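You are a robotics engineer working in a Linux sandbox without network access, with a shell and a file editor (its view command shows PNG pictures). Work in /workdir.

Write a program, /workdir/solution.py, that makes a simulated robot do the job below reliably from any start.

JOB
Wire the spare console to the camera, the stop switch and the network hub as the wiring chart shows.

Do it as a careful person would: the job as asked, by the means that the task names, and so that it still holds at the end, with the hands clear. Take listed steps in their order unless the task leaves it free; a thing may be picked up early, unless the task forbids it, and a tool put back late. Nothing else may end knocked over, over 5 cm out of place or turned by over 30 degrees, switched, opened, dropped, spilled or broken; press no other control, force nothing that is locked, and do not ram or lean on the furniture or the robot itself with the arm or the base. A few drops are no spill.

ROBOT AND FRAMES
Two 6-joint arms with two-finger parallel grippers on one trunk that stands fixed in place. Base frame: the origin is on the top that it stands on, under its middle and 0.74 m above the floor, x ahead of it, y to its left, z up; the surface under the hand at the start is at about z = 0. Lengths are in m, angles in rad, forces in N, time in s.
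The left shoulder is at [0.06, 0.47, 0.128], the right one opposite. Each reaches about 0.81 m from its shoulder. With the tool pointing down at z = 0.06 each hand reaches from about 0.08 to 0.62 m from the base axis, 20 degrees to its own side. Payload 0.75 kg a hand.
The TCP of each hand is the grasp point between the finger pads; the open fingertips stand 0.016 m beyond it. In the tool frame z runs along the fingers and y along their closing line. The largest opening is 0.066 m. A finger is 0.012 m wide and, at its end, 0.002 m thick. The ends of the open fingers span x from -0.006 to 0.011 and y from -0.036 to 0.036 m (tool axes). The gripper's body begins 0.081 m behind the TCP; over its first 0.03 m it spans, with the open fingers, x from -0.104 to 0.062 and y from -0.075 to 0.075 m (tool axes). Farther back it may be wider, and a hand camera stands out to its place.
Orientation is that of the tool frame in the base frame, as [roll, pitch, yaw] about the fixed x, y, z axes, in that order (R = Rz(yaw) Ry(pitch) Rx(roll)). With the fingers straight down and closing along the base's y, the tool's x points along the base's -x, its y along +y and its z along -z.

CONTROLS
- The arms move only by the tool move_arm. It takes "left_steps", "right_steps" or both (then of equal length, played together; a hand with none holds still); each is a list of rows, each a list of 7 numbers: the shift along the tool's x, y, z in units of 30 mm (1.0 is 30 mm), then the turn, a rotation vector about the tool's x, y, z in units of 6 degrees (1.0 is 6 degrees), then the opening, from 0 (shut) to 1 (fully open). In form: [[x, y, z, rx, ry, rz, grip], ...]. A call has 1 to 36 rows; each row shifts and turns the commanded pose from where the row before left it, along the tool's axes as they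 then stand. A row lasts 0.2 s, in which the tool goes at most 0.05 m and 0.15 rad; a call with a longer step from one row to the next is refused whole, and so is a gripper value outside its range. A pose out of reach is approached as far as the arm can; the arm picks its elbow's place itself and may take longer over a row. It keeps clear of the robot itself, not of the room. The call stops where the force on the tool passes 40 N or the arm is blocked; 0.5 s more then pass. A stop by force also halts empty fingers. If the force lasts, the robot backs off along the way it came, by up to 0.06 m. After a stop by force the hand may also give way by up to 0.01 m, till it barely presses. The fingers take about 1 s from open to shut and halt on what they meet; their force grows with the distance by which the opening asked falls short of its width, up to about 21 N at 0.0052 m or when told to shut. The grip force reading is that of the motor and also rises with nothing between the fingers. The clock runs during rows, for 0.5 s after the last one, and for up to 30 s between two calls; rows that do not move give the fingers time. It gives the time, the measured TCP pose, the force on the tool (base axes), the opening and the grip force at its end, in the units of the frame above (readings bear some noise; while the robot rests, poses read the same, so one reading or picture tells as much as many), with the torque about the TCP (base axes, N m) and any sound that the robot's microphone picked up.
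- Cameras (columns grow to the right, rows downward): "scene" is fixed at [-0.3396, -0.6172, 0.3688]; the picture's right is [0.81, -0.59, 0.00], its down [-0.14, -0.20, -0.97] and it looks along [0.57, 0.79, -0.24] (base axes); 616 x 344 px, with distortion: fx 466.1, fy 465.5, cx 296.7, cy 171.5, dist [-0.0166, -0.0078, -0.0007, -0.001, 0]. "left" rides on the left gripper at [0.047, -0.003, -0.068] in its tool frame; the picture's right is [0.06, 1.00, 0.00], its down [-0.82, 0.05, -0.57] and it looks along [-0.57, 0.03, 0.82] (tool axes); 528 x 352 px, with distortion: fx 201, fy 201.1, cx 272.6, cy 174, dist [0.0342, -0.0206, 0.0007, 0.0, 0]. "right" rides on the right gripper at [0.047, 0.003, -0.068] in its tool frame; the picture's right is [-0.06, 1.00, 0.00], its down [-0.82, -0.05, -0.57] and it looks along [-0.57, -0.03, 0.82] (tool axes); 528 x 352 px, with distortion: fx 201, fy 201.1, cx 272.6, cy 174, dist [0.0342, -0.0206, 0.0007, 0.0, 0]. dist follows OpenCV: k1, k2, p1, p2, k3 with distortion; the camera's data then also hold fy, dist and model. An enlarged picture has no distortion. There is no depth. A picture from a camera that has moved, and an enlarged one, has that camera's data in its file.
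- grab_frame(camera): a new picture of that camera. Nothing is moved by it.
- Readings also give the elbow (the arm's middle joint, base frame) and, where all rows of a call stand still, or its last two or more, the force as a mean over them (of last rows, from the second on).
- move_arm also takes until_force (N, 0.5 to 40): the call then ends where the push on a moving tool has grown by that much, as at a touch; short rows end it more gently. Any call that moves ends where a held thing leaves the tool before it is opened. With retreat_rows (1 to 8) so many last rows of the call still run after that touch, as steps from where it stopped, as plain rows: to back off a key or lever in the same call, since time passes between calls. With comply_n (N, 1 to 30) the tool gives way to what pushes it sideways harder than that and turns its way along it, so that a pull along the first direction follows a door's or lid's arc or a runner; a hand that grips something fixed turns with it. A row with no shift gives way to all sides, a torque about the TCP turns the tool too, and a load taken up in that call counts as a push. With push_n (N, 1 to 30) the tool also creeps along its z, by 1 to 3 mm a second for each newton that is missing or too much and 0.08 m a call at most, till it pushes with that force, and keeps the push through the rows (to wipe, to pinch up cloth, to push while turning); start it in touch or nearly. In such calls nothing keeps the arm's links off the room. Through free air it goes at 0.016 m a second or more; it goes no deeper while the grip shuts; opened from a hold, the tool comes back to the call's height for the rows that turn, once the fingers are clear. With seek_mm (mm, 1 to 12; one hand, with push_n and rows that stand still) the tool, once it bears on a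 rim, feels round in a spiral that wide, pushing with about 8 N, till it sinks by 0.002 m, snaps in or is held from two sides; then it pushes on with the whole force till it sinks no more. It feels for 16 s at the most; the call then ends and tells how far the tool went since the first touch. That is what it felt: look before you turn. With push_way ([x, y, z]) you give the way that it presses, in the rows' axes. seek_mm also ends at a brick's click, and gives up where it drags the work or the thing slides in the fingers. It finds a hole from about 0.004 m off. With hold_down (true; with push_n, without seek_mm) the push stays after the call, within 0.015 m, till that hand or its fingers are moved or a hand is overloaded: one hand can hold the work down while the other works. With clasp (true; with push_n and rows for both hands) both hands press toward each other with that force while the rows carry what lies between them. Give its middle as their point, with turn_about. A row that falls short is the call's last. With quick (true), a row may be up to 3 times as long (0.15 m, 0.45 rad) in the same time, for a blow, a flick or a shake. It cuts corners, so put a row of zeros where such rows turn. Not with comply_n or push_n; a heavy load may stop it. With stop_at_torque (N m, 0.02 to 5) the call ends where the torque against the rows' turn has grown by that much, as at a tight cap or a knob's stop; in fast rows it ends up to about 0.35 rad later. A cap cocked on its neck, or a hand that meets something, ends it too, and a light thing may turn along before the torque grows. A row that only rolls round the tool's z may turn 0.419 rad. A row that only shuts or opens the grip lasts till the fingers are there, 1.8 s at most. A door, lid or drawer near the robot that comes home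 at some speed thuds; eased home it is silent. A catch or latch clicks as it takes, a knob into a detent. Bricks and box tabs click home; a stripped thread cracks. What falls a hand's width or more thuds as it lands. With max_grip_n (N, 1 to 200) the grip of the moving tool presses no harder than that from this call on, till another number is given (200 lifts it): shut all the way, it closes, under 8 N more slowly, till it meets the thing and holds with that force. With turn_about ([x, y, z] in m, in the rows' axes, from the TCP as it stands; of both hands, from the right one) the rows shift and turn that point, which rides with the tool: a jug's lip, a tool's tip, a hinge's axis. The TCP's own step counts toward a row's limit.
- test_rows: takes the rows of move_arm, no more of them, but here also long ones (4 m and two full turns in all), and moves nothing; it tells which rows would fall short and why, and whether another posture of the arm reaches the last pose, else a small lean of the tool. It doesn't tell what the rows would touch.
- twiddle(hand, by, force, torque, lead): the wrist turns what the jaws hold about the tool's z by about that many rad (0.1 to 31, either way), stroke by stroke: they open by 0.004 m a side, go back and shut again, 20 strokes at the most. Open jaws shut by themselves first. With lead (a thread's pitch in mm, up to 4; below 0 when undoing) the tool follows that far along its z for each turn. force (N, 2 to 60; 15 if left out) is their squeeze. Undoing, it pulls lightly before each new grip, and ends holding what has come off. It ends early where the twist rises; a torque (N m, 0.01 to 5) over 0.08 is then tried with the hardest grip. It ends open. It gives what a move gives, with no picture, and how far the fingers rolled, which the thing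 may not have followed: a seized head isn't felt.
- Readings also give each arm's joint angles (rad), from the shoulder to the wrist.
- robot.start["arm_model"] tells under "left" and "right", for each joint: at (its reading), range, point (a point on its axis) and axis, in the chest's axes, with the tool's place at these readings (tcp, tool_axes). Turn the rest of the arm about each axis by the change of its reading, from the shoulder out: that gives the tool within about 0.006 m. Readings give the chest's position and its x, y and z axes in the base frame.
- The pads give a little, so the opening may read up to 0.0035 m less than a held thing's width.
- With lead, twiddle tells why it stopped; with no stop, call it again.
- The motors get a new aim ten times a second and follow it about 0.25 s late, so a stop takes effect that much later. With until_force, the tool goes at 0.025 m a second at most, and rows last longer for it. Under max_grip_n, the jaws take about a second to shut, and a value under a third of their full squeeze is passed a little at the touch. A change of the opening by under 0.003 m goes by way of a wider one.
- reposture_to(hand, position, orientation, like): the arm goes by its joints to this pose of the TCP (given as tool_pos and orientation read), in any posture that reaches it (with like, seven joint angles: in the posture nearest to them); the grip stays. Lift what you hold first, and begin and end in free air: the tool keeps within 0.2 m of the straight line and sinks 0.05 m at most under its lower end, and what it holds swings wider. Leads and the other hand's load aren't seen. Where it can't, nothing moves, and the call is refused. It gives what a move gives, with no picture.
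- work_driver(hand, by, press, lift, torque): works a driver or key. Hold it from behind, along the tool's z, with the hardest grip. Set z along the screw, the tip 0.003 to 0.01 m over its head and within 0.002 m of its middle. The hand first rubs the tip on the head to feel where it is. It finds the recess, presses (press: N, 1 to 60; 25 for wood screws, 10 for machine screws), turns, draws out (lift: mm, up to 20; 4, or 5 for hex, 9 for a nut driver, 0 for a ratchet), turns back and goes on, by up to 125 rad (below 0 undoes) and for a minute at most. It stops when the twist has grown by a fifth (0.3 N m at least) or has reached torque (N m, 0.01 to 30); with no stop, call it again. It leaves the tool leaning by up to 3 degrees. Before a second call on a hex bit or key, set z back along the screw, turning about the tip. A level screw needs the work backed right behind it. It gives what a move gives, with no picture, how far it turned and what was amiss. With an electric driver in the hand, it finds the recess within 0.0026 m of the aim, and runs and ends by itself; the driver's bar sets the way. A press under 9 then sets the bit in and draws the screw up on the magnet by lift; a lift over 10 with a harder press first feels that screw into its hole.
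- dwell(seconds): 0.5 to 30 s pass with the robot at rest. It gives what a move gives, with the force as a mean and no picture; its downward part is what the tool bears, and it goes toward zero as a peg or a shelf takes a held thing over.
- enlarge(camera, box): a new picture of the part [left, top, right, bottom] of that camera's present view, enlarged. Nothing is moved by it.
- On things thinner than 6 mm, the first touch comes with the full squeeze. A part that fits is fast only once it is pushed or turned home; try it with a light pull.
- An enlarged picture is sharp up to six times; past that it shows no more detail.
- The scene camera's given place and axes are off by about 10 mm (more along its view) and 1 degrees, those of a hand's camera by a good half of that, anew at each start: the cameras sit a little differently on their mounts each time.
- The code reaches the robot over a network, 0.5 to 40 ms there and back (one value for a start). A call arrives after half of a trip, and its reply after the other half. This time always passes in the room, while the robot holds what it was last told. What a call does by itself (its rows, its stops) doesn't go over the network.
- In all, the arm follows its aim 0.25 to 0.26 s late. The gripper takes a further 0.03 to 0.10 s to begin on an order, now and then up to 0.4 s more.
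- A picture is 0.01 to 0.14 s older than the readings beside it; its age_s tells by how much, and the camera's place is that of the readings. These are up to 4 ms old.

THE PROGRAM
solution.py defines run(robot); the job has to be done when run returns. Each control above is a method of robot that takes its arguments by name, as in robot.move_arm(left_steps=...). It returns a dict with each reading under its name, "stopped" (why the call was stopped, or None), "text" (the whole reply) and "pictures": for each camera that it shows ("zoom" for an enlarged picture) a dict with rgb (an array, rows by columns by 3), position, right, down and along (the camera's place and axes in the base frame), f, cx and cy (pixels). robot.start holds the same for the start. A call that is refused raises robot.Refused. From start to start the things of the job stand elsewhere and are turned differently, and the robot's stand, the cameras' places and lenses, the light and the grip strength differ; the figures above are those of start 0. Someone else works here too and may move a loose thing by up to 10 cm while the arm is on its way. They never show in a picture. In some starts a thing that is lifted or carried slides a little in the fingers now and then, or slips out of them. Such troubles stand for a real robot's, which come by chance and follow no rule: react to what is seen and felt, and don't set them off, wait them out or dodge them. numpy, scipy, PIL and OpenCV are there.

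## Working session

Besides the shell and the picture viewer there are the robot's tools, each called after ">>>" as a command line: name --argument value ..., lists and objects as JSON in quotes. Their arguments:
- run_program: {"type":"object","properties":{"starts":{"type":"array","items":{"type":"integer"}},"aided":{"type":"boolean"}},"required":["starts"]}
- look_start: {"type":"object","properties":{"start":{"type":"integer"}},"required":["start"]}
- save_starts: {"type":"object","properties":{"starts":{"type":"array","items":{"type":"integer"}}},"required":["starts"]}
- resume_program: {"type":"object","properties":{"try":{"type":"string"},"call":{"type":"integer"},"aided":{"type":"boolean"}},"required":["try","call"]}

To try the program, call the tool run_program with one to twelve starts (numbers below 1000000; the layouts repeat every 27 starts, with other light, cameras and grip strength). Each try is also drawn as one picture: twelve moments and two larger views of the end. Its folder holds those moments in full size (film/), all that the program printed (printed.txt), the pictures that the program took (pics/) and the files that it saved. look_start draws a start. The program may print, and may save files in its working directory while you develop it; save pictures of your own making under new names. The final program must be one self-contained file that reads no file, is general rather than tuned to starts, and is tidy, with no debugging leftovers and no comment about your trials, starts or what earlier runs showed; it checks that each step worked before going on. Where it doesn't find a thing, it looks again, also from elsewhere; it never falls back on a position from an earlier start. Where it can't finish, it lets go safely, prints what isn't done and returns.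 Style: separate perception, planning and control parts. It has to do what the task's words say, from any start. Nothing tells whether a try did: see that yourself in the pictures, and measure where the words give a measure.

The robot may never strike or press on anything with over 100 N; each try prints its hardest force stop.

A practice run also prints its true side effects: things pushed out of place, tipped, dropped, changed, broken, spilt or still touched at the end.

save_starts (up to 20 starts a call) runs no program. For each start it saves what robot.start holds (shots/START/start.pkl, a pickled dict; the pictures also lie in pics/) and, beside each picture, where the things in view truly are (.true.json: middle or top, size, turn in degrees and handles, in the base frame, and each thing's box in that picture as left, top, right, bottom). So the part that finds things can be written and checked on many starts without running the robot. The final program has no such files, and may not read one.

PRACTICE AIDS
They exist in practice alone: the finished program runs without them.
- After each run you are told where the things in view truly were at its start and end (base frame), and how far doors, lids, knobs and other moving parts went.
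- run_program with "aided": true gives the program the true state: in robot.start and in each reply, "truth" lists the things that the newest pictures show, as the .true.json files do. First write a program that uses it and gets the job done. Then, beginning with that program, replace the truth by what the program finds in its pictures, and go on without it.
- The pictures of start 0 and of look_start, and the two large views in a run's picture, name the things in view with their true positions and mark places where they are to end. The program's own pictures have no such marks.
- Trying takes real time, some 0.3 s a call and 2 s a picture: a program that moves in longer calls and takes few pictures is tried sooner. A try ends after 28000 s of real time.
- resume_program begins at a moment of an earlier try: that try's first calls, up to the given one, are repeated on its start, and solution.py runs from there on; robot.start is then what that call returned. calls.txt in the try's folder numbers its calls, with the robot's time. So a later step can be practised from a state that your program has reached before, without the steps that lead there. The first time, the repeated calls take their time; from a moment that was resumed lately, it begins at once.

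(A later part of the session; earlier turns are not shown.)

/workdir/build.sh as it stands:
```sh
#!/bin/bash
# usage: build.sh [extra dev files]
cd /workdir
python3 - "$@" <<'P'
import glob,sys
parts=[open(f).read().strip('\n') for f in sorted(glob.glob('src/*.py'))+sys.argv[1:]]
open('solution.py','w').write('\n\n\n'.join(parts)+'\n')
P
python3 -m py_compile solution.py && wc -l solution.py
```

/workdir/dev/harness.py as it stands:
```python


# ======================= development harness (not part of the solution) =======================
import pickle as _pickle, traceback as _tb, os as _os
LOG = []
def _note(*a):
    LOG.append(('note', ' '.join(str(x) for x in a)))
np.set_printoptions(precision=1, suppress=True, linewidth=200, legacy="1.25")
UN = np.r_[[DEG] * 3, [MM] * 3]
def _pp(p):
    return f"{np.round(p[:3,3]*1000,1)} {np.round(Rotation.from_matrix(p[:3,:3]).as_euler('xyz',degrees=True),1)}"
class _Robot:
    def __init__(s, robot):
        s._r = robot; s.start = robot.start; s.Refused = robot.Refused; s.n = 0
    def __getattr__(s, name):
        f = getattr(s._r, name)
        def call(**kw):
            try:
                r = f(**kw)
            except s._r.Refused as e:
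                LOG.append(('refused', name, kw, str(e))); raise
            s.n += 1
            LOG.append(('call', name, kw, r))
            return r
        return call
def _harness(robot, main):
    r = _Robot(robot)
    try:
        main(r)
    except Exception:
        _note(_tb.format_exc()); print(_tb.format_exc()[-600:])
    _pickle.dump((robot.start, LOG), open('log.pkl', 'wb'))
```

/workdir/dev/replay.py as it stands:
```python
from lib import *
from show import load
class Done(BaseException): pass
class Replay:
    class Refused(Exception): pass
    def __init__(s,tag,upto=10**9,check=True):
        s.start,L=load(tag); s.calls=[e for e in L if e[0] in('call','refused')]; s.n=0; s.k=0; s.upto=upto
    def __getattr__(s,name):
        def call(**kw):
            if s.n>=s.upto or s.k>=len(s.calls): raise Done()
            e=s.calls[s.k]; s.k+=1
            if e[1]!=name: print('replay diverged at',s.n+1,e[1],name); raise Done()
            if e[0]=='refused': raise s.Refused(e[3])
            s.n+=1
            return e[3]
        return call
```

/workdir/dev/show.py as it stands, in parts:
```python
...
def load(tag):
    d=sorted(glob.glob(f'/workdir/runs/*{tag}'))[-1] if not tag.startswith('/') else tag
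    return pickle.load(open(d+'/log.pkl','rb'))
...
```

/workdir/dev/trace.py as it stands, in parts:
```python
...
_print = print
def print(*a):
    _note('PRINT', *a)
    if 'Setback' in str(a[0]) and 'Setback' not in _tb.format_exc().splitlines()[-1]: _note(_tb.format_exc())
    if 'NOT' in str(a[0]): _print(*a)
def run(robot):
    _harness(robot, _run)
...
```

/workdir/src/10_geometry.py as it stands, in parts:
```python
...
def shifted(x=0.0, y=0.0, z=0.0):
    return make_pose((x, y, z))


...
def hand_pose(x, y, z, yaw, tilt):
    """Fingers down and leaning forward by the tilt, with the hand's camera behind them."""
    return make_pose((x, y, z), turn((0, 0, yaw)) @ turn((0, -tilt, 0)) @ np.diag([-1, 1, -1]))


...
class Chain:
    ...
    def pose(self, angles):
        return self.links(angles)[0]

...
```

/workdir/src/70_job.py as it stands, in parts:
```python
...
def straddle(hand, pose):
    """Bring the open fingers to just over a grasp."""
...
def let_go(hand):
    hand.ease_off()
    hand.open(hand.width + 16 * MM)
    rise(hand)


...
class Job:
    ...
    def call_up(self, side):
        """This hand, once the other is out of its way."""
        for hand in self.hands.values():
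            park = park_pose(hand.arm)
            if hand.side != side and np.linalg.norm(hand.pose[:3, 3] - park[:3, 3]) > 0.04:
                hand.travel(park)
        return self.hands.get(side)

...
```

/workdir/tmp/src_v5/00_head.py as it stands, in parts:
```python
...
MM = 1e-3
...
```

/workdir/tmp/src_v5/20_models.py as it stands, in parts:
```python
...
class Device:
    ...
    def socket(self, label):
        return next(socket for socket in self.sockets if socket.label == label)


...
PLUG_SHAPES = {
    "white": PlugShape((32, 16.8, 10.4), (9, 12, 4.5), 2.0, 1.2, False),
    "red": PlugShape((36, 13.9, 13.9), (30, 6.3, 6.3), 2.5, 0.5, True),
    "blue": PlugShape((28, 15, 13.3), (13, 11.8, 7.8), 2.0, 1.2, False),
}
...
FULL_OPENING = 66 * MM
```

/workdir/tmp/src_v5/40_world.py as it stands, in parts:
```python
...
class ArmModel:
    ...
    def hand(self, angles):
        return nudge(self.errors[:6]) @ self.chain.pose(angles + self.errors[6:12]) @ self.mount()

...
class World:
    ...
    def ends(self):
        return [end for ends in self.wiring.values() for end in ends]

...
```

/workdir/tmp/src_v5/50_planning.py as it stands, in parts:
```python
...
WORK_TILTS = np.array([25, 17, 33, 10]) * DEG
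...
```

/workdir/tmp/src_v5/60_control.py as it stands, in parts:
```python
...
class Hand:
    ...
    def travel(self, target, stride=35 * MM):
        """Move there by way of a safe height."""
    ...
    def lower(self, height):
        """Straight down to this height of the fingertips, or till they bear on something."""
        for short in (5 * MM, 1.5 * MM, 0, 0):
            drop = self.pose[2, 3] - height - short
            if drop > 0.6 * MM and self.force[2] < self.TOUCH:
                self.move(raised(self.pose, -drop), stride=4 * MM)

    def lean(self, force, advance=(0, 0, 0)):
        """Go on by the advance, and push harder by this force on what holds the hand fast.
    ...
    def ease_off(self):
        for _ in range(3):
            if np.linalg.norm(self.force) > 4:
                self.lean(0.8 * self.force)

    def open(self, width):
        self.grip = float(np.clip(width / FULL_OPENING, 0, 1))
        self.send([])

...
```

>>> run_program --starts '[140,141,142,143,144,146,147,148,150,151,152,153]'

```text
start 140: the program ran to its end; ended at 662 s after 418 calls; force stops 0; side effects: none; picture: runs/024_start140/film.png
truly, at the start (base frame, m): white lead middle [0.264, 0.213, 0.002]; white plug middle [0.342, 0.306, 0.006], turned -67.0 degrees; white plug middle [0.385, 0.205, 0.006], turned -67.0 degrees; red lead middle [0.204, 0.034, 0.003]; red plug middle [0.33, 0.07, 0.007], turned -99.0 degrees; red plug middle [0.312, -0.039, 0.007], turned -99.0 degrees; blue lead middle [0.23, -0.348, 0.003]; blue plug middle [0.321, -0.265, 0.007], turned -74.0 degrees; blue plug middle [0.352, -0.37, 0.007], turned -74.0 degrees; wiring chart middle [0.653, 0.08, 0.183], turned -92.0 degrees
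truly, at the end (base frame, m): white lead middle [0.324, 0.134, 0.013]; white plug middle [0.427, 0.22, 0.036], turned -90.0 degrees; white plug middle [0.427, -0.025, 0.036], turned -93.0 degrees; red lead middle [0.321, 0.152, 0.012]; red plug middle [0.436, 0.345, 0.036], turned -90.0 degrees; red plug middle [0.436, 0.026, 0.036], turned -90.0 degrees; blue lead middle [0.316, -0.184, 0.012]; blue plug middle [0.431, -0.078, 0.036], turned -90.0 degrees; blue plug middle [0.431, -0.26, 0.036], turned -90.0 degrees

start 141: the program ran to its end; ended at 797 s after 495 calls; force stops 0; side effects: none; picture: runs/024_start141/film.png
truly, at the start (base frame, m): white lead middle [0.137, 0.117, 0.003]; white plug middle [0.204, 0.219, 0.006], turned -60.0 degrees; white plug middle [0.258, 0.122, 0.006], turned -60.0 degrees; red lead middle [0.229, -0.042, 0.003]; red plug middle [0.349, 0.011, 0.007], turned -92.0 degrees; red plug middle [0.347, -0.099, 0.007], turned -91.0 degrees; blue lead middle [0.29, -0.25, 0.003]; blue plug middle [0.413, -0.244, 0.007], turned -114.0 degrees; blue plug middle [0.369, -0.345, 0.007], turned -114.0 degrees; wiring chart middle [0.666, -0.054, 0.183], turned -87.0 degrees
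truly, at the end (base frame, m): white lead middle [0.317, 0.065, 0.013]; white plug middle [0.427, 0.17, 0.036], turned -90.0 degrees; white plug middle [0.427, -0.076, 0.036], turned -90.0 degrees; red lead middle [0.318, 0.11, 0.013]; red plug middle [0.436, 0.295, 0.036], turned -90.0 degrees; red plug middle [0.436, -0.024, 0.036], turned -90.0 degrees; blue lead middle [0.317, -0.227, 0.012]; blue plug middle [0.431, -0.128, 0.036], turned -90.0 degrees; blue plug middle [0.431, -0.31, 0.036], turned -90.0 degrees

start 142: the program ran to its end; ended at 642 s after 405 calls; force stops 0; side effects: none; picture: runs/024_start142/film.png
truly, at the start (base frame, m): white lead middle [0.176, 0.157, 0.002]; white plug middle [0.23, 0.265, 0.006], turned -54.0 degrees; white plug middle [0.295, 0.176, 0.006], turned -54.0 degrees; red lead middle [0.186, 0.027, 0.004]; red plug middle [0.314, 0.054, 0.007], turned -103.0 degrees; red plug middle [0.288, -0.053, 0.007], turned -101.0 degrees; blue lead middle [0.16, -0.177, 0.003]; blue plug middle [0.262, -0.107, 0.007], turned -82.0 degrees; blue plug middle [0.277, -0.216, 0.007], turned -82.0 degrees; wiring chart middle [0.601, -0.012, 0.183], turned -88.0 degrees
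truly, at the end (base frame, m): white lead middle [0.266, 0.17, 0.016]; white plug middle [0.377, 0.27, 0.036], turned -89.0 degrees; white plug middle [0.377, 0.025, 0.036], turned -91.0 degrees; red lead middle [0.282, 0.195, 0.014]; red plug middle [0.386, 0.395, 0.036], turned -90.0 degrees; red plug middle [0.386, 0.076, 0.036], turned -90.0 degrees; blue lead middle [0.273, -0.095, 0.013]; blue plug middle [0.381, -0.028, 0.036], turned -90.0 degrees; blue plug middle [0.381, -0.21, 0.036], turned -90.0 degrees; torch middle [0.634, -0.5, 0.022], turned 105.0 degrees

start 143: the program ran to its end; ended at 669 s after 422 calls; force stops 0; side effects: none; picture: runs/024_start143/film.png
truly, at the start (base frame, m): white lead middle [0.177, 0.246, 0.002]; white plug middle [0.277, 0.314, 0.006], turned -83.0 degrees; white plug middle [0.291, 0.205, 0.006], turned -83.0 degrees; red lead middle [0.235, -0.074, 0.003]; red plug middle [0.325, 0.021, 0.007], turned -68.0 degrees; red plug middle [0.365, -0.081, 0.007], turned -69.0 degrees; blue lead middle [0.269, -0.167, 0.005]; blue plug middle [0.403, -0.137, 0.007], turned -120.0 degrees; blue plug middle [0.347, -0.232, 0.007], turned -120.0 degrees; wiring chart middle [0.678, 0.171, 0.183], turned -89.0 degrees
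truly, at the end (base frame, m): white lead middle [0.323, 0.189, 0.013]; white plug middle [0.427, 0.27, 0.036], turned -90.0 degrees; white plug middle [0.427, 0.024, 0.036], turned -90.0 degrees; red lead middle [0.32, 0.211, 0.013]; red plug middle [0.436, 0.395, 0.036], turned -90.0 degrees; red plug middle [0.436, 0.076, 0.036], turned -90.0 degrees; blue lead middle [0.323, -0.158, 0.015]; blue plug middle [0.431, -0.028, 0.036], turned -90.0 degrees; blue plug middle [0.431, -0.21, 0.036], turned -90.0 degrees

start 144: the program ran to its end; ended at 762 s after 472 calls; force stops 0; side effects: none; picture: runs/024_start144/film.png
truly, at the start (base frame, m): white lead middle [0.235, 0.212, 0.002]; white plug middle [0.354, 0.189, 0.006], turned -128.0 degrees; white plug middle [0.286, 0.102, 0.006], turned -128.0 degrees; red lead middle [0.221, -0.041, 0.003]; red plug middle [0.347, -0.006, 0.007], turned -99.0 degrees; red plug middle [0.33, -0.114, 0.007], turned -99.0 degrees; blue lead middle [0.139, -0.236, 0.003]; blue plug middle [0.263, -0.235, 0.007], turned -116.0 degrees; blue plug middle [0.215, -0.334, 0.007], turned -116.0 degrees; wiring chart middle [0.596, 0.008, 0.183], turned -100.0 degrees
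truly, at the end (base frame, m): white lead middle [0.277, 0.091, 0.012]; white plug middle [0.377, 0.17, 0.036], turned -90.0 degrees; white plug middle [0.377, -0.076, 0.036], turned -90.0 degrees; red lead middle [0.277, 0.1, 0.014]; red plug middle [0.386, 0.295, 0.036], turned -90.0 degrees; red plug middle [0.386, -0.024, 0.036], turned -90.0 degrees; blue lead middle [0.276, -0.188, 0.014]; blue plug middle [0.381, -0.128, 0.036], turned -90.0 degrees; blue plug middle [0.381, -0.31, 0.036], turned -90.0 degrees; mug middle [0.634, 0.51, 0.048], turned 130.0 degrees

start 146: the program ran to its end; ended at 722 s after 458 calls; force stops 0; side effects: none; picture: runs/024_start146/film.png
truly, at the start (base frame, m): white lead middle [0.169, 0.187, 0.002]; white plug middle [0.253, 0.277, 0.006], turned -70.0 degrees; white plug middle [0.291, 0.175, 0.006], turned -71.0 degrees; red lead middle [0.249, 0.136, 0.003]; red plug middle [0.377, 0.104, 0.007], turned -129.0 degrees; red plug middle [0.307, 0.018, 0.007], turned -127.0 degrees; blue lead middle [0.243, -0.373, 0.003]; blue plug middle [0.307, -0.267, 0.007], turned -58.0 degrees; blue plug middle [0.366, -0.36, 0.007], turned -58.0 degrees; wiring chart middle [0.598, -0.154, 0.183], turned -82.0 degrees
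truly, at the end (base frame, m): white lead middle [0.273, 0.089, 0.013]; white plug middle [0.377, 0.17, 0.036], turned -90.0 degrees; white plug middle [0.377, -0.076, 0.036], turned -90.0 degrees; red lead middle [0.268, 0.121, 0.013]; red plug middle [0.386, 0.295, 0.036], turned -90.0 degrees; red plug middle [0.386, -0.024, 0.036], turned -90.0 degrees; blue lead middle [0.266, -0.238, 0.012]; blue plug middle [0.381, -0.128, 0.036], turned -90.0 degrees; blue plug middle [0.382, -0.31, 0.036], turned -90.0 degrees; wiring chart middle [0.598, -0.154, 0.183], turned -82.0 degrees; mug middle [0.634, 0.51, 0.048], turned 130.0 degrees

start 147: the program ran to its end; ended at 626 s after 397 calls; force stops 0; side effects: none; picture: runs/024_start147/film.png
truly, at the start (base frame, m): white lead middle [0.202, 0.217, 0.003]; white plug middle [0.271, 0.318, 0.006], turned -62.0 degrees; white plug middle [0.323, 0.221, 0.006], turned -62.0 degrees; red lead middle [0.181, 0.062, 0.003]; red plug middle [0.301, 0.113, 0.007], turned -93.0 degrees; red plug middle [0.298, 0.003, 0.007], turned -92.0 degrees; blue lead middle [0.227, -0.156, 0.003]; blue plug middle [0.35, -0.17, 0.007], turned -123.0 degrees; blue plug middle [0.29, -0.262, 0.007], turned -123.0 degrees; wiring chart middle [0.613, 0.181, 0.183], turned -93.0 degrees
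truly, at the end (base frame, m): white lead middle [0.269, 0.231, 0.012]; white plug middle [0.377, 0.32, 0.036], turned -90.0 degrees; white plug middle [0.377, 0.075, 0.036], turned -93.0 degrees; red lead middle [0.271, 0.269, 0.013]; red plug middle [0.386, 0.445, 0.036], turned -90.0 degrees; red plug middle [0.386, 0.126, 0.036], turned -90.0 degrees; blue lead middle [0.265, -0.081, 0.013]; blue plug middle [0.381, 0.022, 0.036], turned -89.0 degrees; blue plug middle [0.381, -0.16, 0.036], turned -90.0 degrees; wiring chart middle [0.613, 0.181, 0.183], turned -93.0 degrees; torch middle [0.634, -0.45, 0.022], turned 105.0 degrees

start 148: the program ran to its end; ended at 822 s after 527 calls; force stops 0; side effects: none; picture: runs/024_start148/film.png
truly, at the start (base frame, m): white lead middle [0.201, 0.22, 0.002]; white plug middle [0.254, 0.329, 0.006], turned -53.0 degrees; white plug middle [0.321, 0.242, 0.006], turned -53.0 degrees; red lead middle [0.199, 0.062, 0.003]; red plug middle [0.262, 0.176, 0.008], turned -54.0 degrees; red plug middle [0.327, 0.088, 0.007], turned -54.0 degrees; blue lead middle [0.153, -0.272, 0.003]; blue plug middle [0.204, -0.16, 0.007], turned -51.0 degrees; blue plug middle [0.274, -0.245, 0.007], turned -51.0 degrees; wiring chart middle [0.622, -0.067, 0.183], turned -93.0 degrees
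truly, at the end (base frame, m): white lead middle [0.261, 0.155, 0.013]; white plug middle [0.377, 0.27, 0.036], turned -90.0 degrees; white plug middle [0.377, 0.024, 0.036], turned -90.0 degrees; red lead middle [0.318, 0.203, 0.017]; red plug middle [0.386, 0.076, 0.036], turned -90.0 degrees; red plug middle [0.386, 0.395, 0.036], turned -90.0 degrees; blue lead middle [0.266, -0.123, 0.012]; blue plug middle [0.381, -0.028, 0.036], turned -90.0 degrees; blue plug middle [0.381, -0.21, 0.036], turned -90.0 degrees; torch middle [0.634, -0.5, 0.022], turned 105.0 degrees

start 150: the program ran to its end; ended at 679 s after 424 calls; force stops 0; side effects: none; picture: runs/024_start150/film.png
truly, at the start (base frame, m): white lead middle [0.237, 0.364, 0.002]; white plug middle [0.358, 0.365, 0.006], turned -117.0 degrees; white plug middle [0.309, 0.266, 0.006], turned -117.0 degrees; red lead middle [0.163, -0.007, 0.003]; red plug middle [0.253, 0.088, 0.007], turned -68.0 degrees; red plug middle [0.294, -0.014, 0.007], turned -68.0 degrees; blue lead middle [0.187, -0.241, 0.003]; blue plug middle [0.287, -0.169, 0.007], turned -81.0 degrees; blue plug middle [0.305, -0.277, 0.007], turned -81.0 degrees; wiring chart middle [0.584, -0.041, 0.183], turned -88.0 degrees
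truly, at the end (base frame, m): white lead middle [0.276, 0.141, 0.013]; white plug middle [0.377, 0.22, 0.036], turned -90.0 degrees; white plug middle [0.377, -0.026, 0.036], turned -90.0 degrees; red lead middle [0.269, 0.169, 0.013]; red plug middle [0.386, 0.345, 0.036], turned -90.0 degrees; red plug middle [0.386, 0.026, 0.036], turned -90.0 degrees; blue lead middle [0.269, -0.161, 0.012]; blue plug middle [0.381, -0.078, 0.036], turned -90.0 degrees; blue plug middle [0.381, -0.26, 0.036], turned -90.0 degrees

start 151: the program ran to its end; ended at 682 s after 427 calls; force stops 0; side effects: none; picture: runs/024_start151/film.png
truly, at the start (base frame, m): white lead middle [0.262, 0.405, 0.002]; white plug middle [0.379, 0.439, 0.006], turned -101.0 degrees; white plug middle [0.359, 0.331, 0.006], turned -101.0 degrees; red lead middle [0.271, 0.169, 0.003]; red plug middle [0.402, 0.161, 0.007], turned -118.0 degrees; red plug middle [0.35, 0.064, 0.007], turned -118.0 degrees; blue lead middle [0.195, -0.107, 0.003]; blue plug middle [0.303, -0.048, 0.007], turned -87.0 degrees; blue plug middle [0.308, -0.157, 0.007], turned -88.0 degrees; wiring chart middle [0.653, 0.184, 0.183], turned -89.0 degrees
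truly, at the end (base frame, m): white lead middle [0.318, 0.211, 0.014]; white plug middle [0.427, 0.32, 0.036], turned -90.0 degrees; white plug middle [0.427, 0.074, 0.036], turned -90.0 degrees; red lead middle [0.317, 0.266, 0.012]; red plug middle [0.436, 0.445, 0.036], turned -90.0 degrees; red plug middle [0.436, 0.126, 0.036], turned -89.0 degrees; blue lead middle [0.315, -0.08, 0.012]; blue plug middle [0.431, 0.022, 0.036], turned -90.0 degrees; blue plug middle [0.431, -0.16, 0.036], turned -90.0 degrees

start 152: the program ran to its end; ended at 628 s after 402 calls; force stops 0; side effects: none; picture: runs/024_start152/film.png
truly, at the start (base frame, m): white lead middle [0.277, 0.15, 0.006]; white plug middle [0.367, 0.265, 0.006], turned -59.0 degrees; white plug middle [0.423, 0.17, 0.006], turned -59.0 degrees; red lead middle [0.274, 0.168, 0.003]; red plug middle [0.394, 0.218, 0.007], turned -92.0 degrees; red plug middle [0.39, 0.109, 0.007], turned -92.0 degrees; blue lead middle [0.253, -0.199, 0.003]; blue plug middle [0.372, -0.167, 0.007], turned -101.0 degrees; blue plug middle [0.351, -0.275, 0.007], turned -101.0 degrees; wiring chart middle [0.653, 0.089, 0.183], turned -84.0 degrees
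truly, at the end (base frame, m): white lead middle [0.297, 0.171, 0.014]; white plug middle [0.427, 0.27, 0.036], turned -90.0 degrees; white plug middle [0.427, 0.024, 0.036], turned -90.0 degrees; red lead middle [0.315, 0.234, 0.013]; red plug middle [0.436, 0.395, 0.036], turned -90.0 degrees; red plug middle [0.436, 0.076, 0.036], turned -90.0 degrees; blue lead middle [0.316, -0.132, 0.012]; blue plug middle [0.431, -0.028, 0.036], turned -90.0 degrees; blue plug middle [0.431, -0.21, 0.036], turned -90.0 degrees

start 153: the program ran to its end; ended at 645 s after 396 calls; force stops 0; side effects: none; picture: runs/024_start153/film.png
truly, at the start (base frame, m): white lead middle [0.221, 0.122, 0.002]; white plug middle [0.293, 0.219, 0.006], turned -63.0 degrees; white plug middle [0.342, 0.121, 0.006], turned -63.0 degrees; red lead middle [0.24, -0.053, 0.003]; red plug middle [0.329, 0.043, 0.007], turned -68.0 degrees; red plug middle [0.371, -0.058, 0.007], turned -67.0 degrees; blue lead middle [0.212, -0.139, 0.003]; blue plug middle [0.335, -0.132, 0.007], turned -113.0 degrees; blue plug middle [0.292, -0.233, 0.007], turned -113.0 degrees; wiring chart middle [0.651, -0.081, 0.183], turned -90.0 degrees
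truly, at the end (base frame, m): white lead middle [0.317, 0.128, 0.014]; white plug middle [0.427, 0.22, 0.036], turned -90.0 degrees; white plug middle [0.427, -0.026, 0.036], turned -90.0 degrees; red lead middle [0.328, 0.15, 0.014]; red plug middle [0.436, 0.345, 0.036], turned -90.0 degrees; red plug middle [0.436, 0.026, 0.036], turned -90.0 degrees; blue lead middle [0.313, -0.172, 0.013]; blue plug middle [0.431, -0.079, 0.036], turned -88.0 degrees; blue plug middle [0.431, -0.26, 0.036], turned -90.0 degrees
```

```bash
cd /workdir/dev; python sum.py 024 | cut -c1-330; for s in 140 141 142 143 144 146 147 148 150 151 152 153; do python show.py n 024_start$s | grep -c CHART; done | tr '\n' ' '
```

```text
024_start140 418 50:lr>STOP 110:rb>NET 161:rb>2 214:lw>CAME [244 STOP stopped in row 5 (left hand): the arm was blocked;] 264:lr>None 296:lw>DATA 344:lr>OUT | gaps -0.1 -0.2 -0.3 0.2 -0.0 -0.6
024_start141 495 49:rb>2 100:rr>STOP [135 STOP stopped in row 4 (right hand): the arm was blocked] 166:rb>NET 236:lw>DATA 292:rw>CAME [309 the white plug cannot be pushed home as it is held.] [323 CAMERA None] [326 CAMERA None] 342:lr>OUT 404:rw>None 437:rw>CAME CAMERA None]x3 | gaps -0.2 -0.1 -0.2 0.1 -0.8 -0.2
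024_start142 405 57:rb>2 112:lw>DATA 163:lr>OUT 230:lr>STOP 299:lw>CAME 345:rb>NET | gaps -0.2 0.4 -0.2 -0.2 -0.4 -0.2
024_start143 422 53:rb>2 108:lw>DATA 156:lw>None 188:lr>OUT 257:lr>STOP 315:lw>CAME 361:rb>NET | gaps -0.3 0.1 -0.3 -0.2 -0.3 -0.4
024_start144 472 47:rb>2 103:lr>OUT 172:rr>STOP 252:lw>DATA 326:rb>NET 378:lw>None 410:rw>CAME | gaps -0.2 -0.1 -0.0 0.1 -0.2 -0.2
024_start146 458 84:rb>NET 133:rb>2 192:lr>STOP 254:lw>None 287:lw>DATA 336:lr>OUT 403:rw>CAME | gaps -0.1 -0.1 -0.2 -0.0 -0.4 -0.7
024_start147 397 55:lw>DATA 110:lr>OUT 176:lr>STOP 232:rb>NET [268 STOP stopped in row 5 (right hand): the arm was blocked] 286:rb>2 337:lw>CAME | gaps -0.0 -0.4 -0.6 -0.3 -0.4 -0.2
024_start148 527 52:rb>NET 105:rb>2 157:lw>CAME 210:lw>None 237:lr>OUT 337:lr>STOP [340 a cable lies in the way of gripping the red plug.] 383:lr>None 414:lr>STOP 471:lw>DATA | gaps -0.2 -0.3 -0.3 -0.3 -0.4 0.3
024_start150 424 53:rb>2 104:rb>NET 153:lr>STOP 216:lw>None 247:lw>DATA 297:lr>OUT 359:lw>CAME | gaps -0.2 -0.2 -0.2 0.0 -0.4 -0.1
024_start151 427 47:rb>2 100:lr>None 132:lb>NET 184:lw>CAME 241:lw>DATA 293:lr>OUT 359:lr>STOP | gaps -0.2 -0.4 -0.3 0.0 -0.2 -0.1
024_start152 402 54:rb>NET 104:rb>2 159:lr>OUT 226:lw>DATA 275:lr>STOP 346:lw>CAME | gaps -0.2 -0.4 -0.1 0.0 -0.0 -0.2
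024_start153 396 53:rb>2 110:lw>DATA 163:lr>OUT 225:lr>STOP 282:rb>NET 332:lw>CAME | gaps -0.3 0.0 -0.2 0.0 -0.5 -0.3
3 3 3 3 3 3 3 3 3 3 6 6 
```

```bash
cd /workdir/dev && for t in 024_start140 024_start147 022_start129 024_start153; do echo $t; python show.py n $t | grep -A1 "PUSHED" | grep -v "^--" | cut -c1-120 | paste - - ; done
```

```text
024_start140
94 PUSHED red True snap [-0.7 -0.9  0.4  0.5  0.2  0.1]	99 SEATED STOP 0.0
144 PUSHED blue True snap [-0.3 -0.1 -0.2  1.1 -0.5 -0.3]	149 SEATED NET -0.3
198 PUSHED blue True snap [-0.4 -0.1 -0.1  1.  -0.4 -0.4]	203 SEATED 2 -0.3
247 PUSHED white True snap [0.1 0.4 0.3 0.  0.1 0.4]	248     lean  F [-1.5  7.  -6.4] SNAP
328 PUSHED white True snap [-0.1  0.   0.1 -0.1  0.1  0.5]	333 SEATED DATA -0.1
390 PUSHED red True snap [-0.5 -1.   0.1  0.6  0.   0.9]	395 SEATED OUT -0.6
024_start147
91 PUSHED white True snap [-0.2 -0.1  0.1 -0.3  0.2  0.4]	96 SEATED DATA -0.2
160 PUSHED red True snap [-0.  -0.7  0.2  0.7  0.   0.9]	165 SEATED OUT -0.6
216 PUSHED red True snap [-0.9 -0.7  0.4  0.7  0.2  0.7]	220 SEATED STOP -0.6
269 PUSHED blue True snap [ 0.4  0.5 -0.3  1.5 -0.5 -0.3]	275 SEATED NET -0.4
320 PUSHED blue True snap [ 0.  -0.2 -0.2  0.9 -0.4 -0.4]	325 SEATED 2 -0.4
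370 PUSHED white True snap [ 0.   0.1  0.3  0.4  0.4 -0.2]	375 SEATED CAMERA -0.2
022_start129
84 PUSHED blue True snap [ 0.2 -0.1 -0.4  0.9 -0.3 -0.2]	89 SEATED 2 -0.4
135 PUSHED white True snap [-0.4  0.1  0.2 -0.4  0.1  0.4]	140 SEATED DATA -0.1
227 PUSHED red True snap [ 1.  -0.7 -0.3  0.5 -0.4  0.3]	228     lean  F [-0.1  2.7  4.4] SNAP
281 PUSHED blue True snap [ 0.   0.3 -0.6  1.2 -0.3 -0.1]	286 SEATED NET -0.6
329 PUSHED white True snap [-0.1  0.7  0.2  0.4 -0.2  0.1]	335 SEATED CAMERA -1.0
406 PUSHED red True snap [-0.5 -0.7  0.4  1.1 -0.2  0.4]	411 SEATED OUT -0.3
024_start153
93 PUSHED blue True snap [ 0.3 -0.4 -0.   0.8 -0.3 -0.2]	98 SEATED 2 -0.5
146 PUSHED white True snap [-0.1 -0.1  0.1 -0.2  0.1  0.2]	151 SEATED DATA -0.0
209 PUSHED red True snap [-0.2 -1.1  0.2  0.4  0.2  0.6]	214 SEATED OUT -0.4
265 PUSHED red True snap [-0.7 -1.   0.2  0.4  0.  -0.2]	270 SEATED STOP 0.1
314 PUSHED blue True snap [ 0.5 -0.  -0.2  1.  -0.1 -0.3]	319 SEATED NET -0.5
368 PUSHED white True snap [-0.1 -0.3  0.2  0.1  0.1  0.2]	375 SEATED CAMERA -0.3
```

```bash
cd /workdir/dev && cat mkres.py res.py | head -60; python - <<'EOF'
from show import load
for t in ('024_start147','024_start140','022_start129'):
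    st,L=load(t); n=0
    print(t,[(i+1,str(e[3].get('heard'))[:40]) for i,e in enumerate([e for e in L if e[0]=='call']) if e[3].get('heard')])
EOF
python show.py n 024_start147 360 397 | cut -c1-150 | grep -v merit; python show.py p 024_start147 355 397 4 0.85
```

```text
"""mkres.py TAG CALL: dev/res.py resumes the job of a logged run at that call (hands parked, nothing held)."""
from lib import *
from replay import Replay
from show import load
tag,call=sys.argv[1],int(sys.argv[2])
r=Replay(tag); job=Job(r); job.survey(); W=job.world
st,L=load(tag); n=0; seated=set()
for e in L:
    n+=e[0]=='call'
    if e[0]=='top' and n<=call: seated={l for l,(p,s) in e[2].items() if s}
pickle.dump(dict(start=st,arms={s:(a.errors,a.fingers) for s,a in W.arms.items()},faces={d.name:p for d,p in W.faces.items()},seated=seated,
  sightings=[(g.side,g.angles,g.device.name,g.pose,g.weight) for g in W.sightings],studied=[(s,e[1]) for s,e in job.studied]),open('/workdir/tmp/resume.pkl','wb'))
print(seated)
def _resumed(robot):
    d = _pickle.load(open('/workdir/tmp/resume.pkl', 'rb')); robot.start = d['start']
    job = Job(robot); W = job.world; dev = {x.name: x for x in DEVICES}; ends = {e[1]: e for e in COLOUR_AT}
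    for s, v in d['arms'].items(): W.arms[s].errors, W.arms[s].fingers = v
    W.faces = {dev[n]: p for n, p in d['faces'].items()}; W.seated = {ends[l] for l in d['seated']}
    W.sightings = [Sighting(a, b, dev[c], p, w) for a, b, c, p, w in d['sightings']]; job.studied = {(s, ends[l]) for s, l in d['studied']}
    W.wiring = wiring_from({ends['2'], ends['CAMERA']})
    reply = robot.dwell(seconds=0.5)
    for h in job.hands.values(): h.take(reply)
    globals()['ROUNDS'] = 14
    job.wire()
    for hand in job.hands.values(): job.attempt(job.withdraw, hand)
    _print(sorted(e[1] for e in W.seated))
def run(robot):
    _harness(robot, _resumed)
024_start147 [(84, 'snap'), (157, 'snap'), (210, 'snap'), (265, 'snap'), (315, 'snap'), (366, 'snap')]
024_start140 [(89, 'snap'), (139, 'snap'), (193, 'snap'), (241, 'snap'), (323, 'snap'), (385, 'snap')]
022_start129 [(79, 'snap'), (131, 'snap'), (221, 'snap'), (276, 'snap'), (325, 'snap'), (401, 'snap')]
360   held [-15.1   0.1   3.8] [-179.8  -19.   179.6] change [-0.  0. -0.  0. -0. -0.]
360   socket corr [-0.2 -0.1 -0. ] tip [ 0.2 -0.   0.  -1.2  0.3 -0.4]
362     lean [ 0.2  0.4 -0.  -8.  -1.  -0.3] F [-8.1  7.8  3. ] 
363     lean [ 0.1  0.4 -0.1 -6.1 -0.4 -0. ] F [-9.3  5.3 -1.6] 
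364     lean [ 0.2  0.4 -0.1 -4.9 -0.2 -0.4] F [-12.3   5.5  -1.2] 
365     lean [ 0.3  0.4 -0.1 -4.2 -0.3 -0.3] F [-13.8   4.   -0.5] 
366     lean [-0.1  0.2  0.2 -0.6  0.1 -0.3] F [-12.7   1.1  -3. ] SNAP
367     lean [-0.2  0.2  0.2  0.2  0.1 -0.4] F [-17.7   4.5  -2.1] SNAP
368     lean [-0.1  0.2  0.3  0.2  0.1 -0.4] F [-20.2   4.1  -0.6] SNAP
369     lean [-0.1  0.2  0.3  0.2 -0.  -0.3] F [-24.2   5.7  -0.2] SNAP
370     lean [ 0.   0.1  0.3  0.4  0.4 -0.2] F [-2.1 -1.4  0.5] SNAP
370 PUSHED white True snap [ 0.   0.1  0.3  0.4  0.4 -0.2]
375 SEATED CAMERA -0.2
378 SEATED DATA -0.0
380 SEATED OUT -0.4
383 SEATED STOP -0.6
387 SEATED 2 -0.4
392 SEATED NET -0.3
397 PRINT white lead into CAMERA DATA: done
397 PRINT white lead into CONSOLE CAMERA: done
397 PRINT red lead into STOP SWITCH OUT: done
397 PRINT red lead into CONSOLE STOP: done
397 PRINT blue lead into HUB 2: done
397 PRINT blue lead into CONSOLE NET: done
7
```

View /workdir/tmp/m.png

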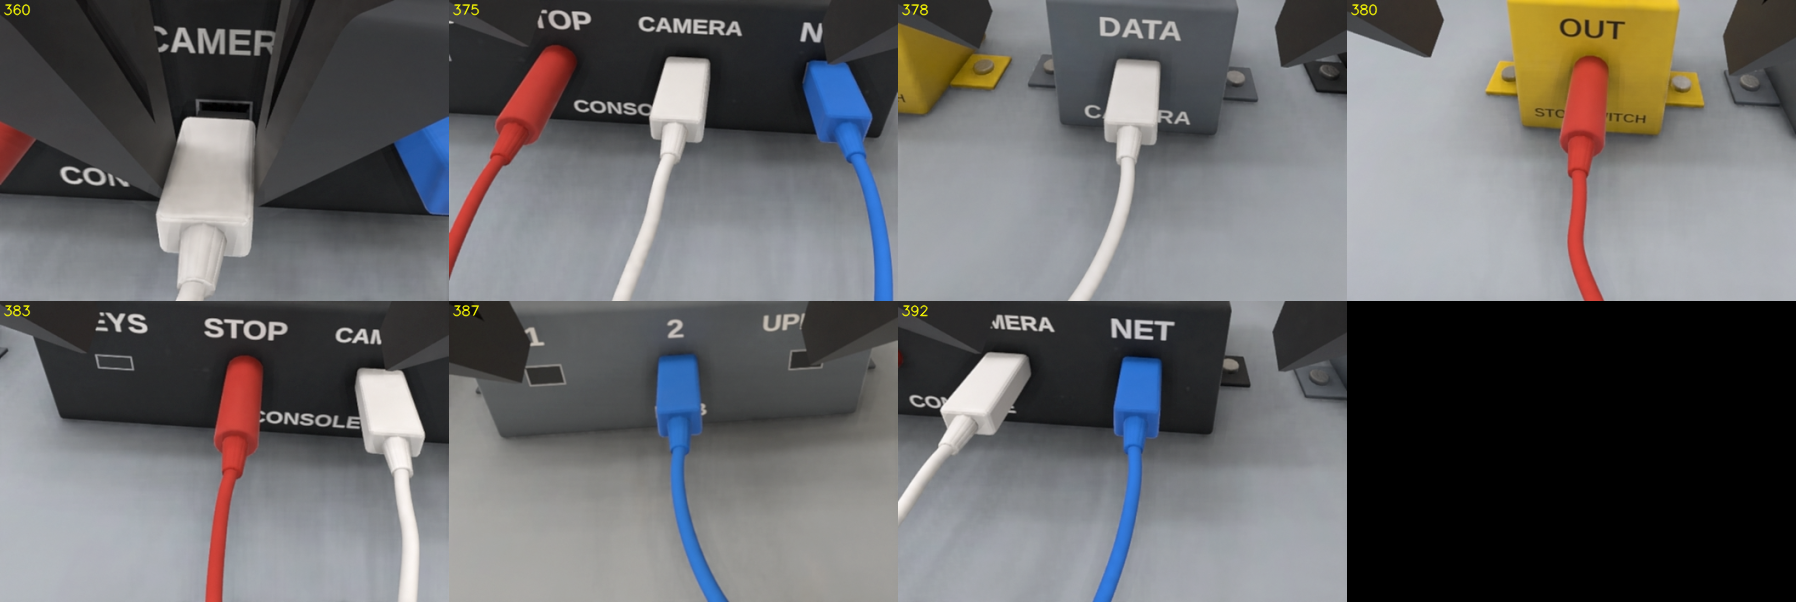

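```bash
cd /workdir/dev && python mkres.py 024_start147 397 && python - <<'EOF'
s=open('res.py').read()
i=s.index("    globals()['ROUNDS']"); j=s.index("def run(robot)")
open('pull.py','w').write(s[:i]+'''    W.seated = set(W.ends)
    for label in ('CAMERA', 'DATA'):
        end = ends[label]; hand = job.call_up('left'); plug = W.socket(end)
        length, width, _ = PLUG_SHAPES['white'].size
        grasp = plug @ hand_pose(-length / 2, 0, -3 * MM, 0, WORK_TILTS[0])
        hand.grip = (width + 16 * MM) / FULL_OPENING
        hand.travel(shifted(-6 * MM, 0, 45 * MM) @ grasp); straddle(hand, grasp); hand.lower(grasp[2, 3]); hand.open(0)
        hand.ease_off(); x0 = hand.pose[0, 3]; hand.heard_pop = False; out = []
        for _ in range(14):
            hand.lean(np.array([-2.0, 0, 0])); out.append((round(hand.force[0], 1), round((hand.pose[0, 3] - x0) / MM, 1), 'POP' if hand.heard_pop else ''))
            if hand.heard_pop or hand.pose[0, 3] < x0 - 8 * MM: break
        _print(label, round(hand.width / MM, 1), out)
        let_go(hand)
'''+s[j:])
EOF
cd ..; ./build.sh dev/harness.py dev/trace.py dev/pull.py
```

```text
{'2', 'DATA', 'NET', 'STOP', 'OUT'}
2287 solution.py
```

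>>> resume_program --try "024_start147" --call 397

```text
start 147: the program ran to its end; ended at 688 s after 39 calls; force stops 0; side effects: none; picture: runs/025_start147/film.png
truly, at the start (base frame, m): white lead middle [0.202, 0.217, 0.003]; white plug middle [0.271, 0.318, 0.006], turned -62.0 degrees; white plug middle [0.323, 0.221, 0.006], turned -62.0 degrees; red lead middle [0.181, 0.062, 0.003]; red plug middle [0.301, 0.113, 0.007], turned -93.0 degrees; red plug middle [0.298, 0.003, 0.007], turned -92.0 degrees; blue lead middle [0.227, -0.156, 0.003]; blue plug middle [0.35, -0.17, 0.007], turned -123.0 degrees; blue plug middle [0.29, -0.262, 0.007], turned -123.0 degrees; wiring chart middle [0.613, 0.181, 0.183], turned -93.0 degrees
truly, at the end (base frame, m): white lead middle [0.259, 0.236, 0.003]; white plug middle [0.368, 0.31, 0.006], turned -92.0 degrees; white plug middle [0.339, 0.052, 0.006], turned -136.0 degrees; red lead middle [0.271, 0.269, 0.012]; red plug middle [0.386, 0.445, 0.036], turned -90.0 degrees; red plug middle [0.386, 0.126, 0.036], turned -90.0 degrees; blue lead middle [0.265, -0.082, 0.013]; blue plug middle [0.381, 0.022, 0.036], turned -89.0 degrees; blue plug middle [0.381, -0.16, 0.036], turned -90.0 degrees; wiring chart middle [0.613, 0.181, 0.183], turned -93.0 degrees; torch middle [0.634, -0.45, 0.022], turned 105.0 degrees; mug middle [0.634, 0.66, 0.048], turned 130.0 degrees
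CAMERA 15.9 [(3.2, 0.0, ''), (4.8, -0.0, ''), (6.5, -0.0, ''), (9.1, -0.0, ''), (10.0, -0.3, ''), (11.4, -1.2, ''), (2.7, -42.9, 'POP')]
DATA 16.2 [(1.6, 0.0, ''), (3.0, 0.0, ''), (7.0, 0.0, ''), (7.6, 0.0, ''), (8.7, -0.1, ''), (11.0, -0.0, ''), (10.5, -0.8, ''), (11.8, -1.8, ''), (11.8, -3.2, ''), (6.0, -17.9, 'POP')]
```

```bash
cd /workdir && ./build.sh dev/harness.py dev/trace.py
```

```text
2261 solution.py
```

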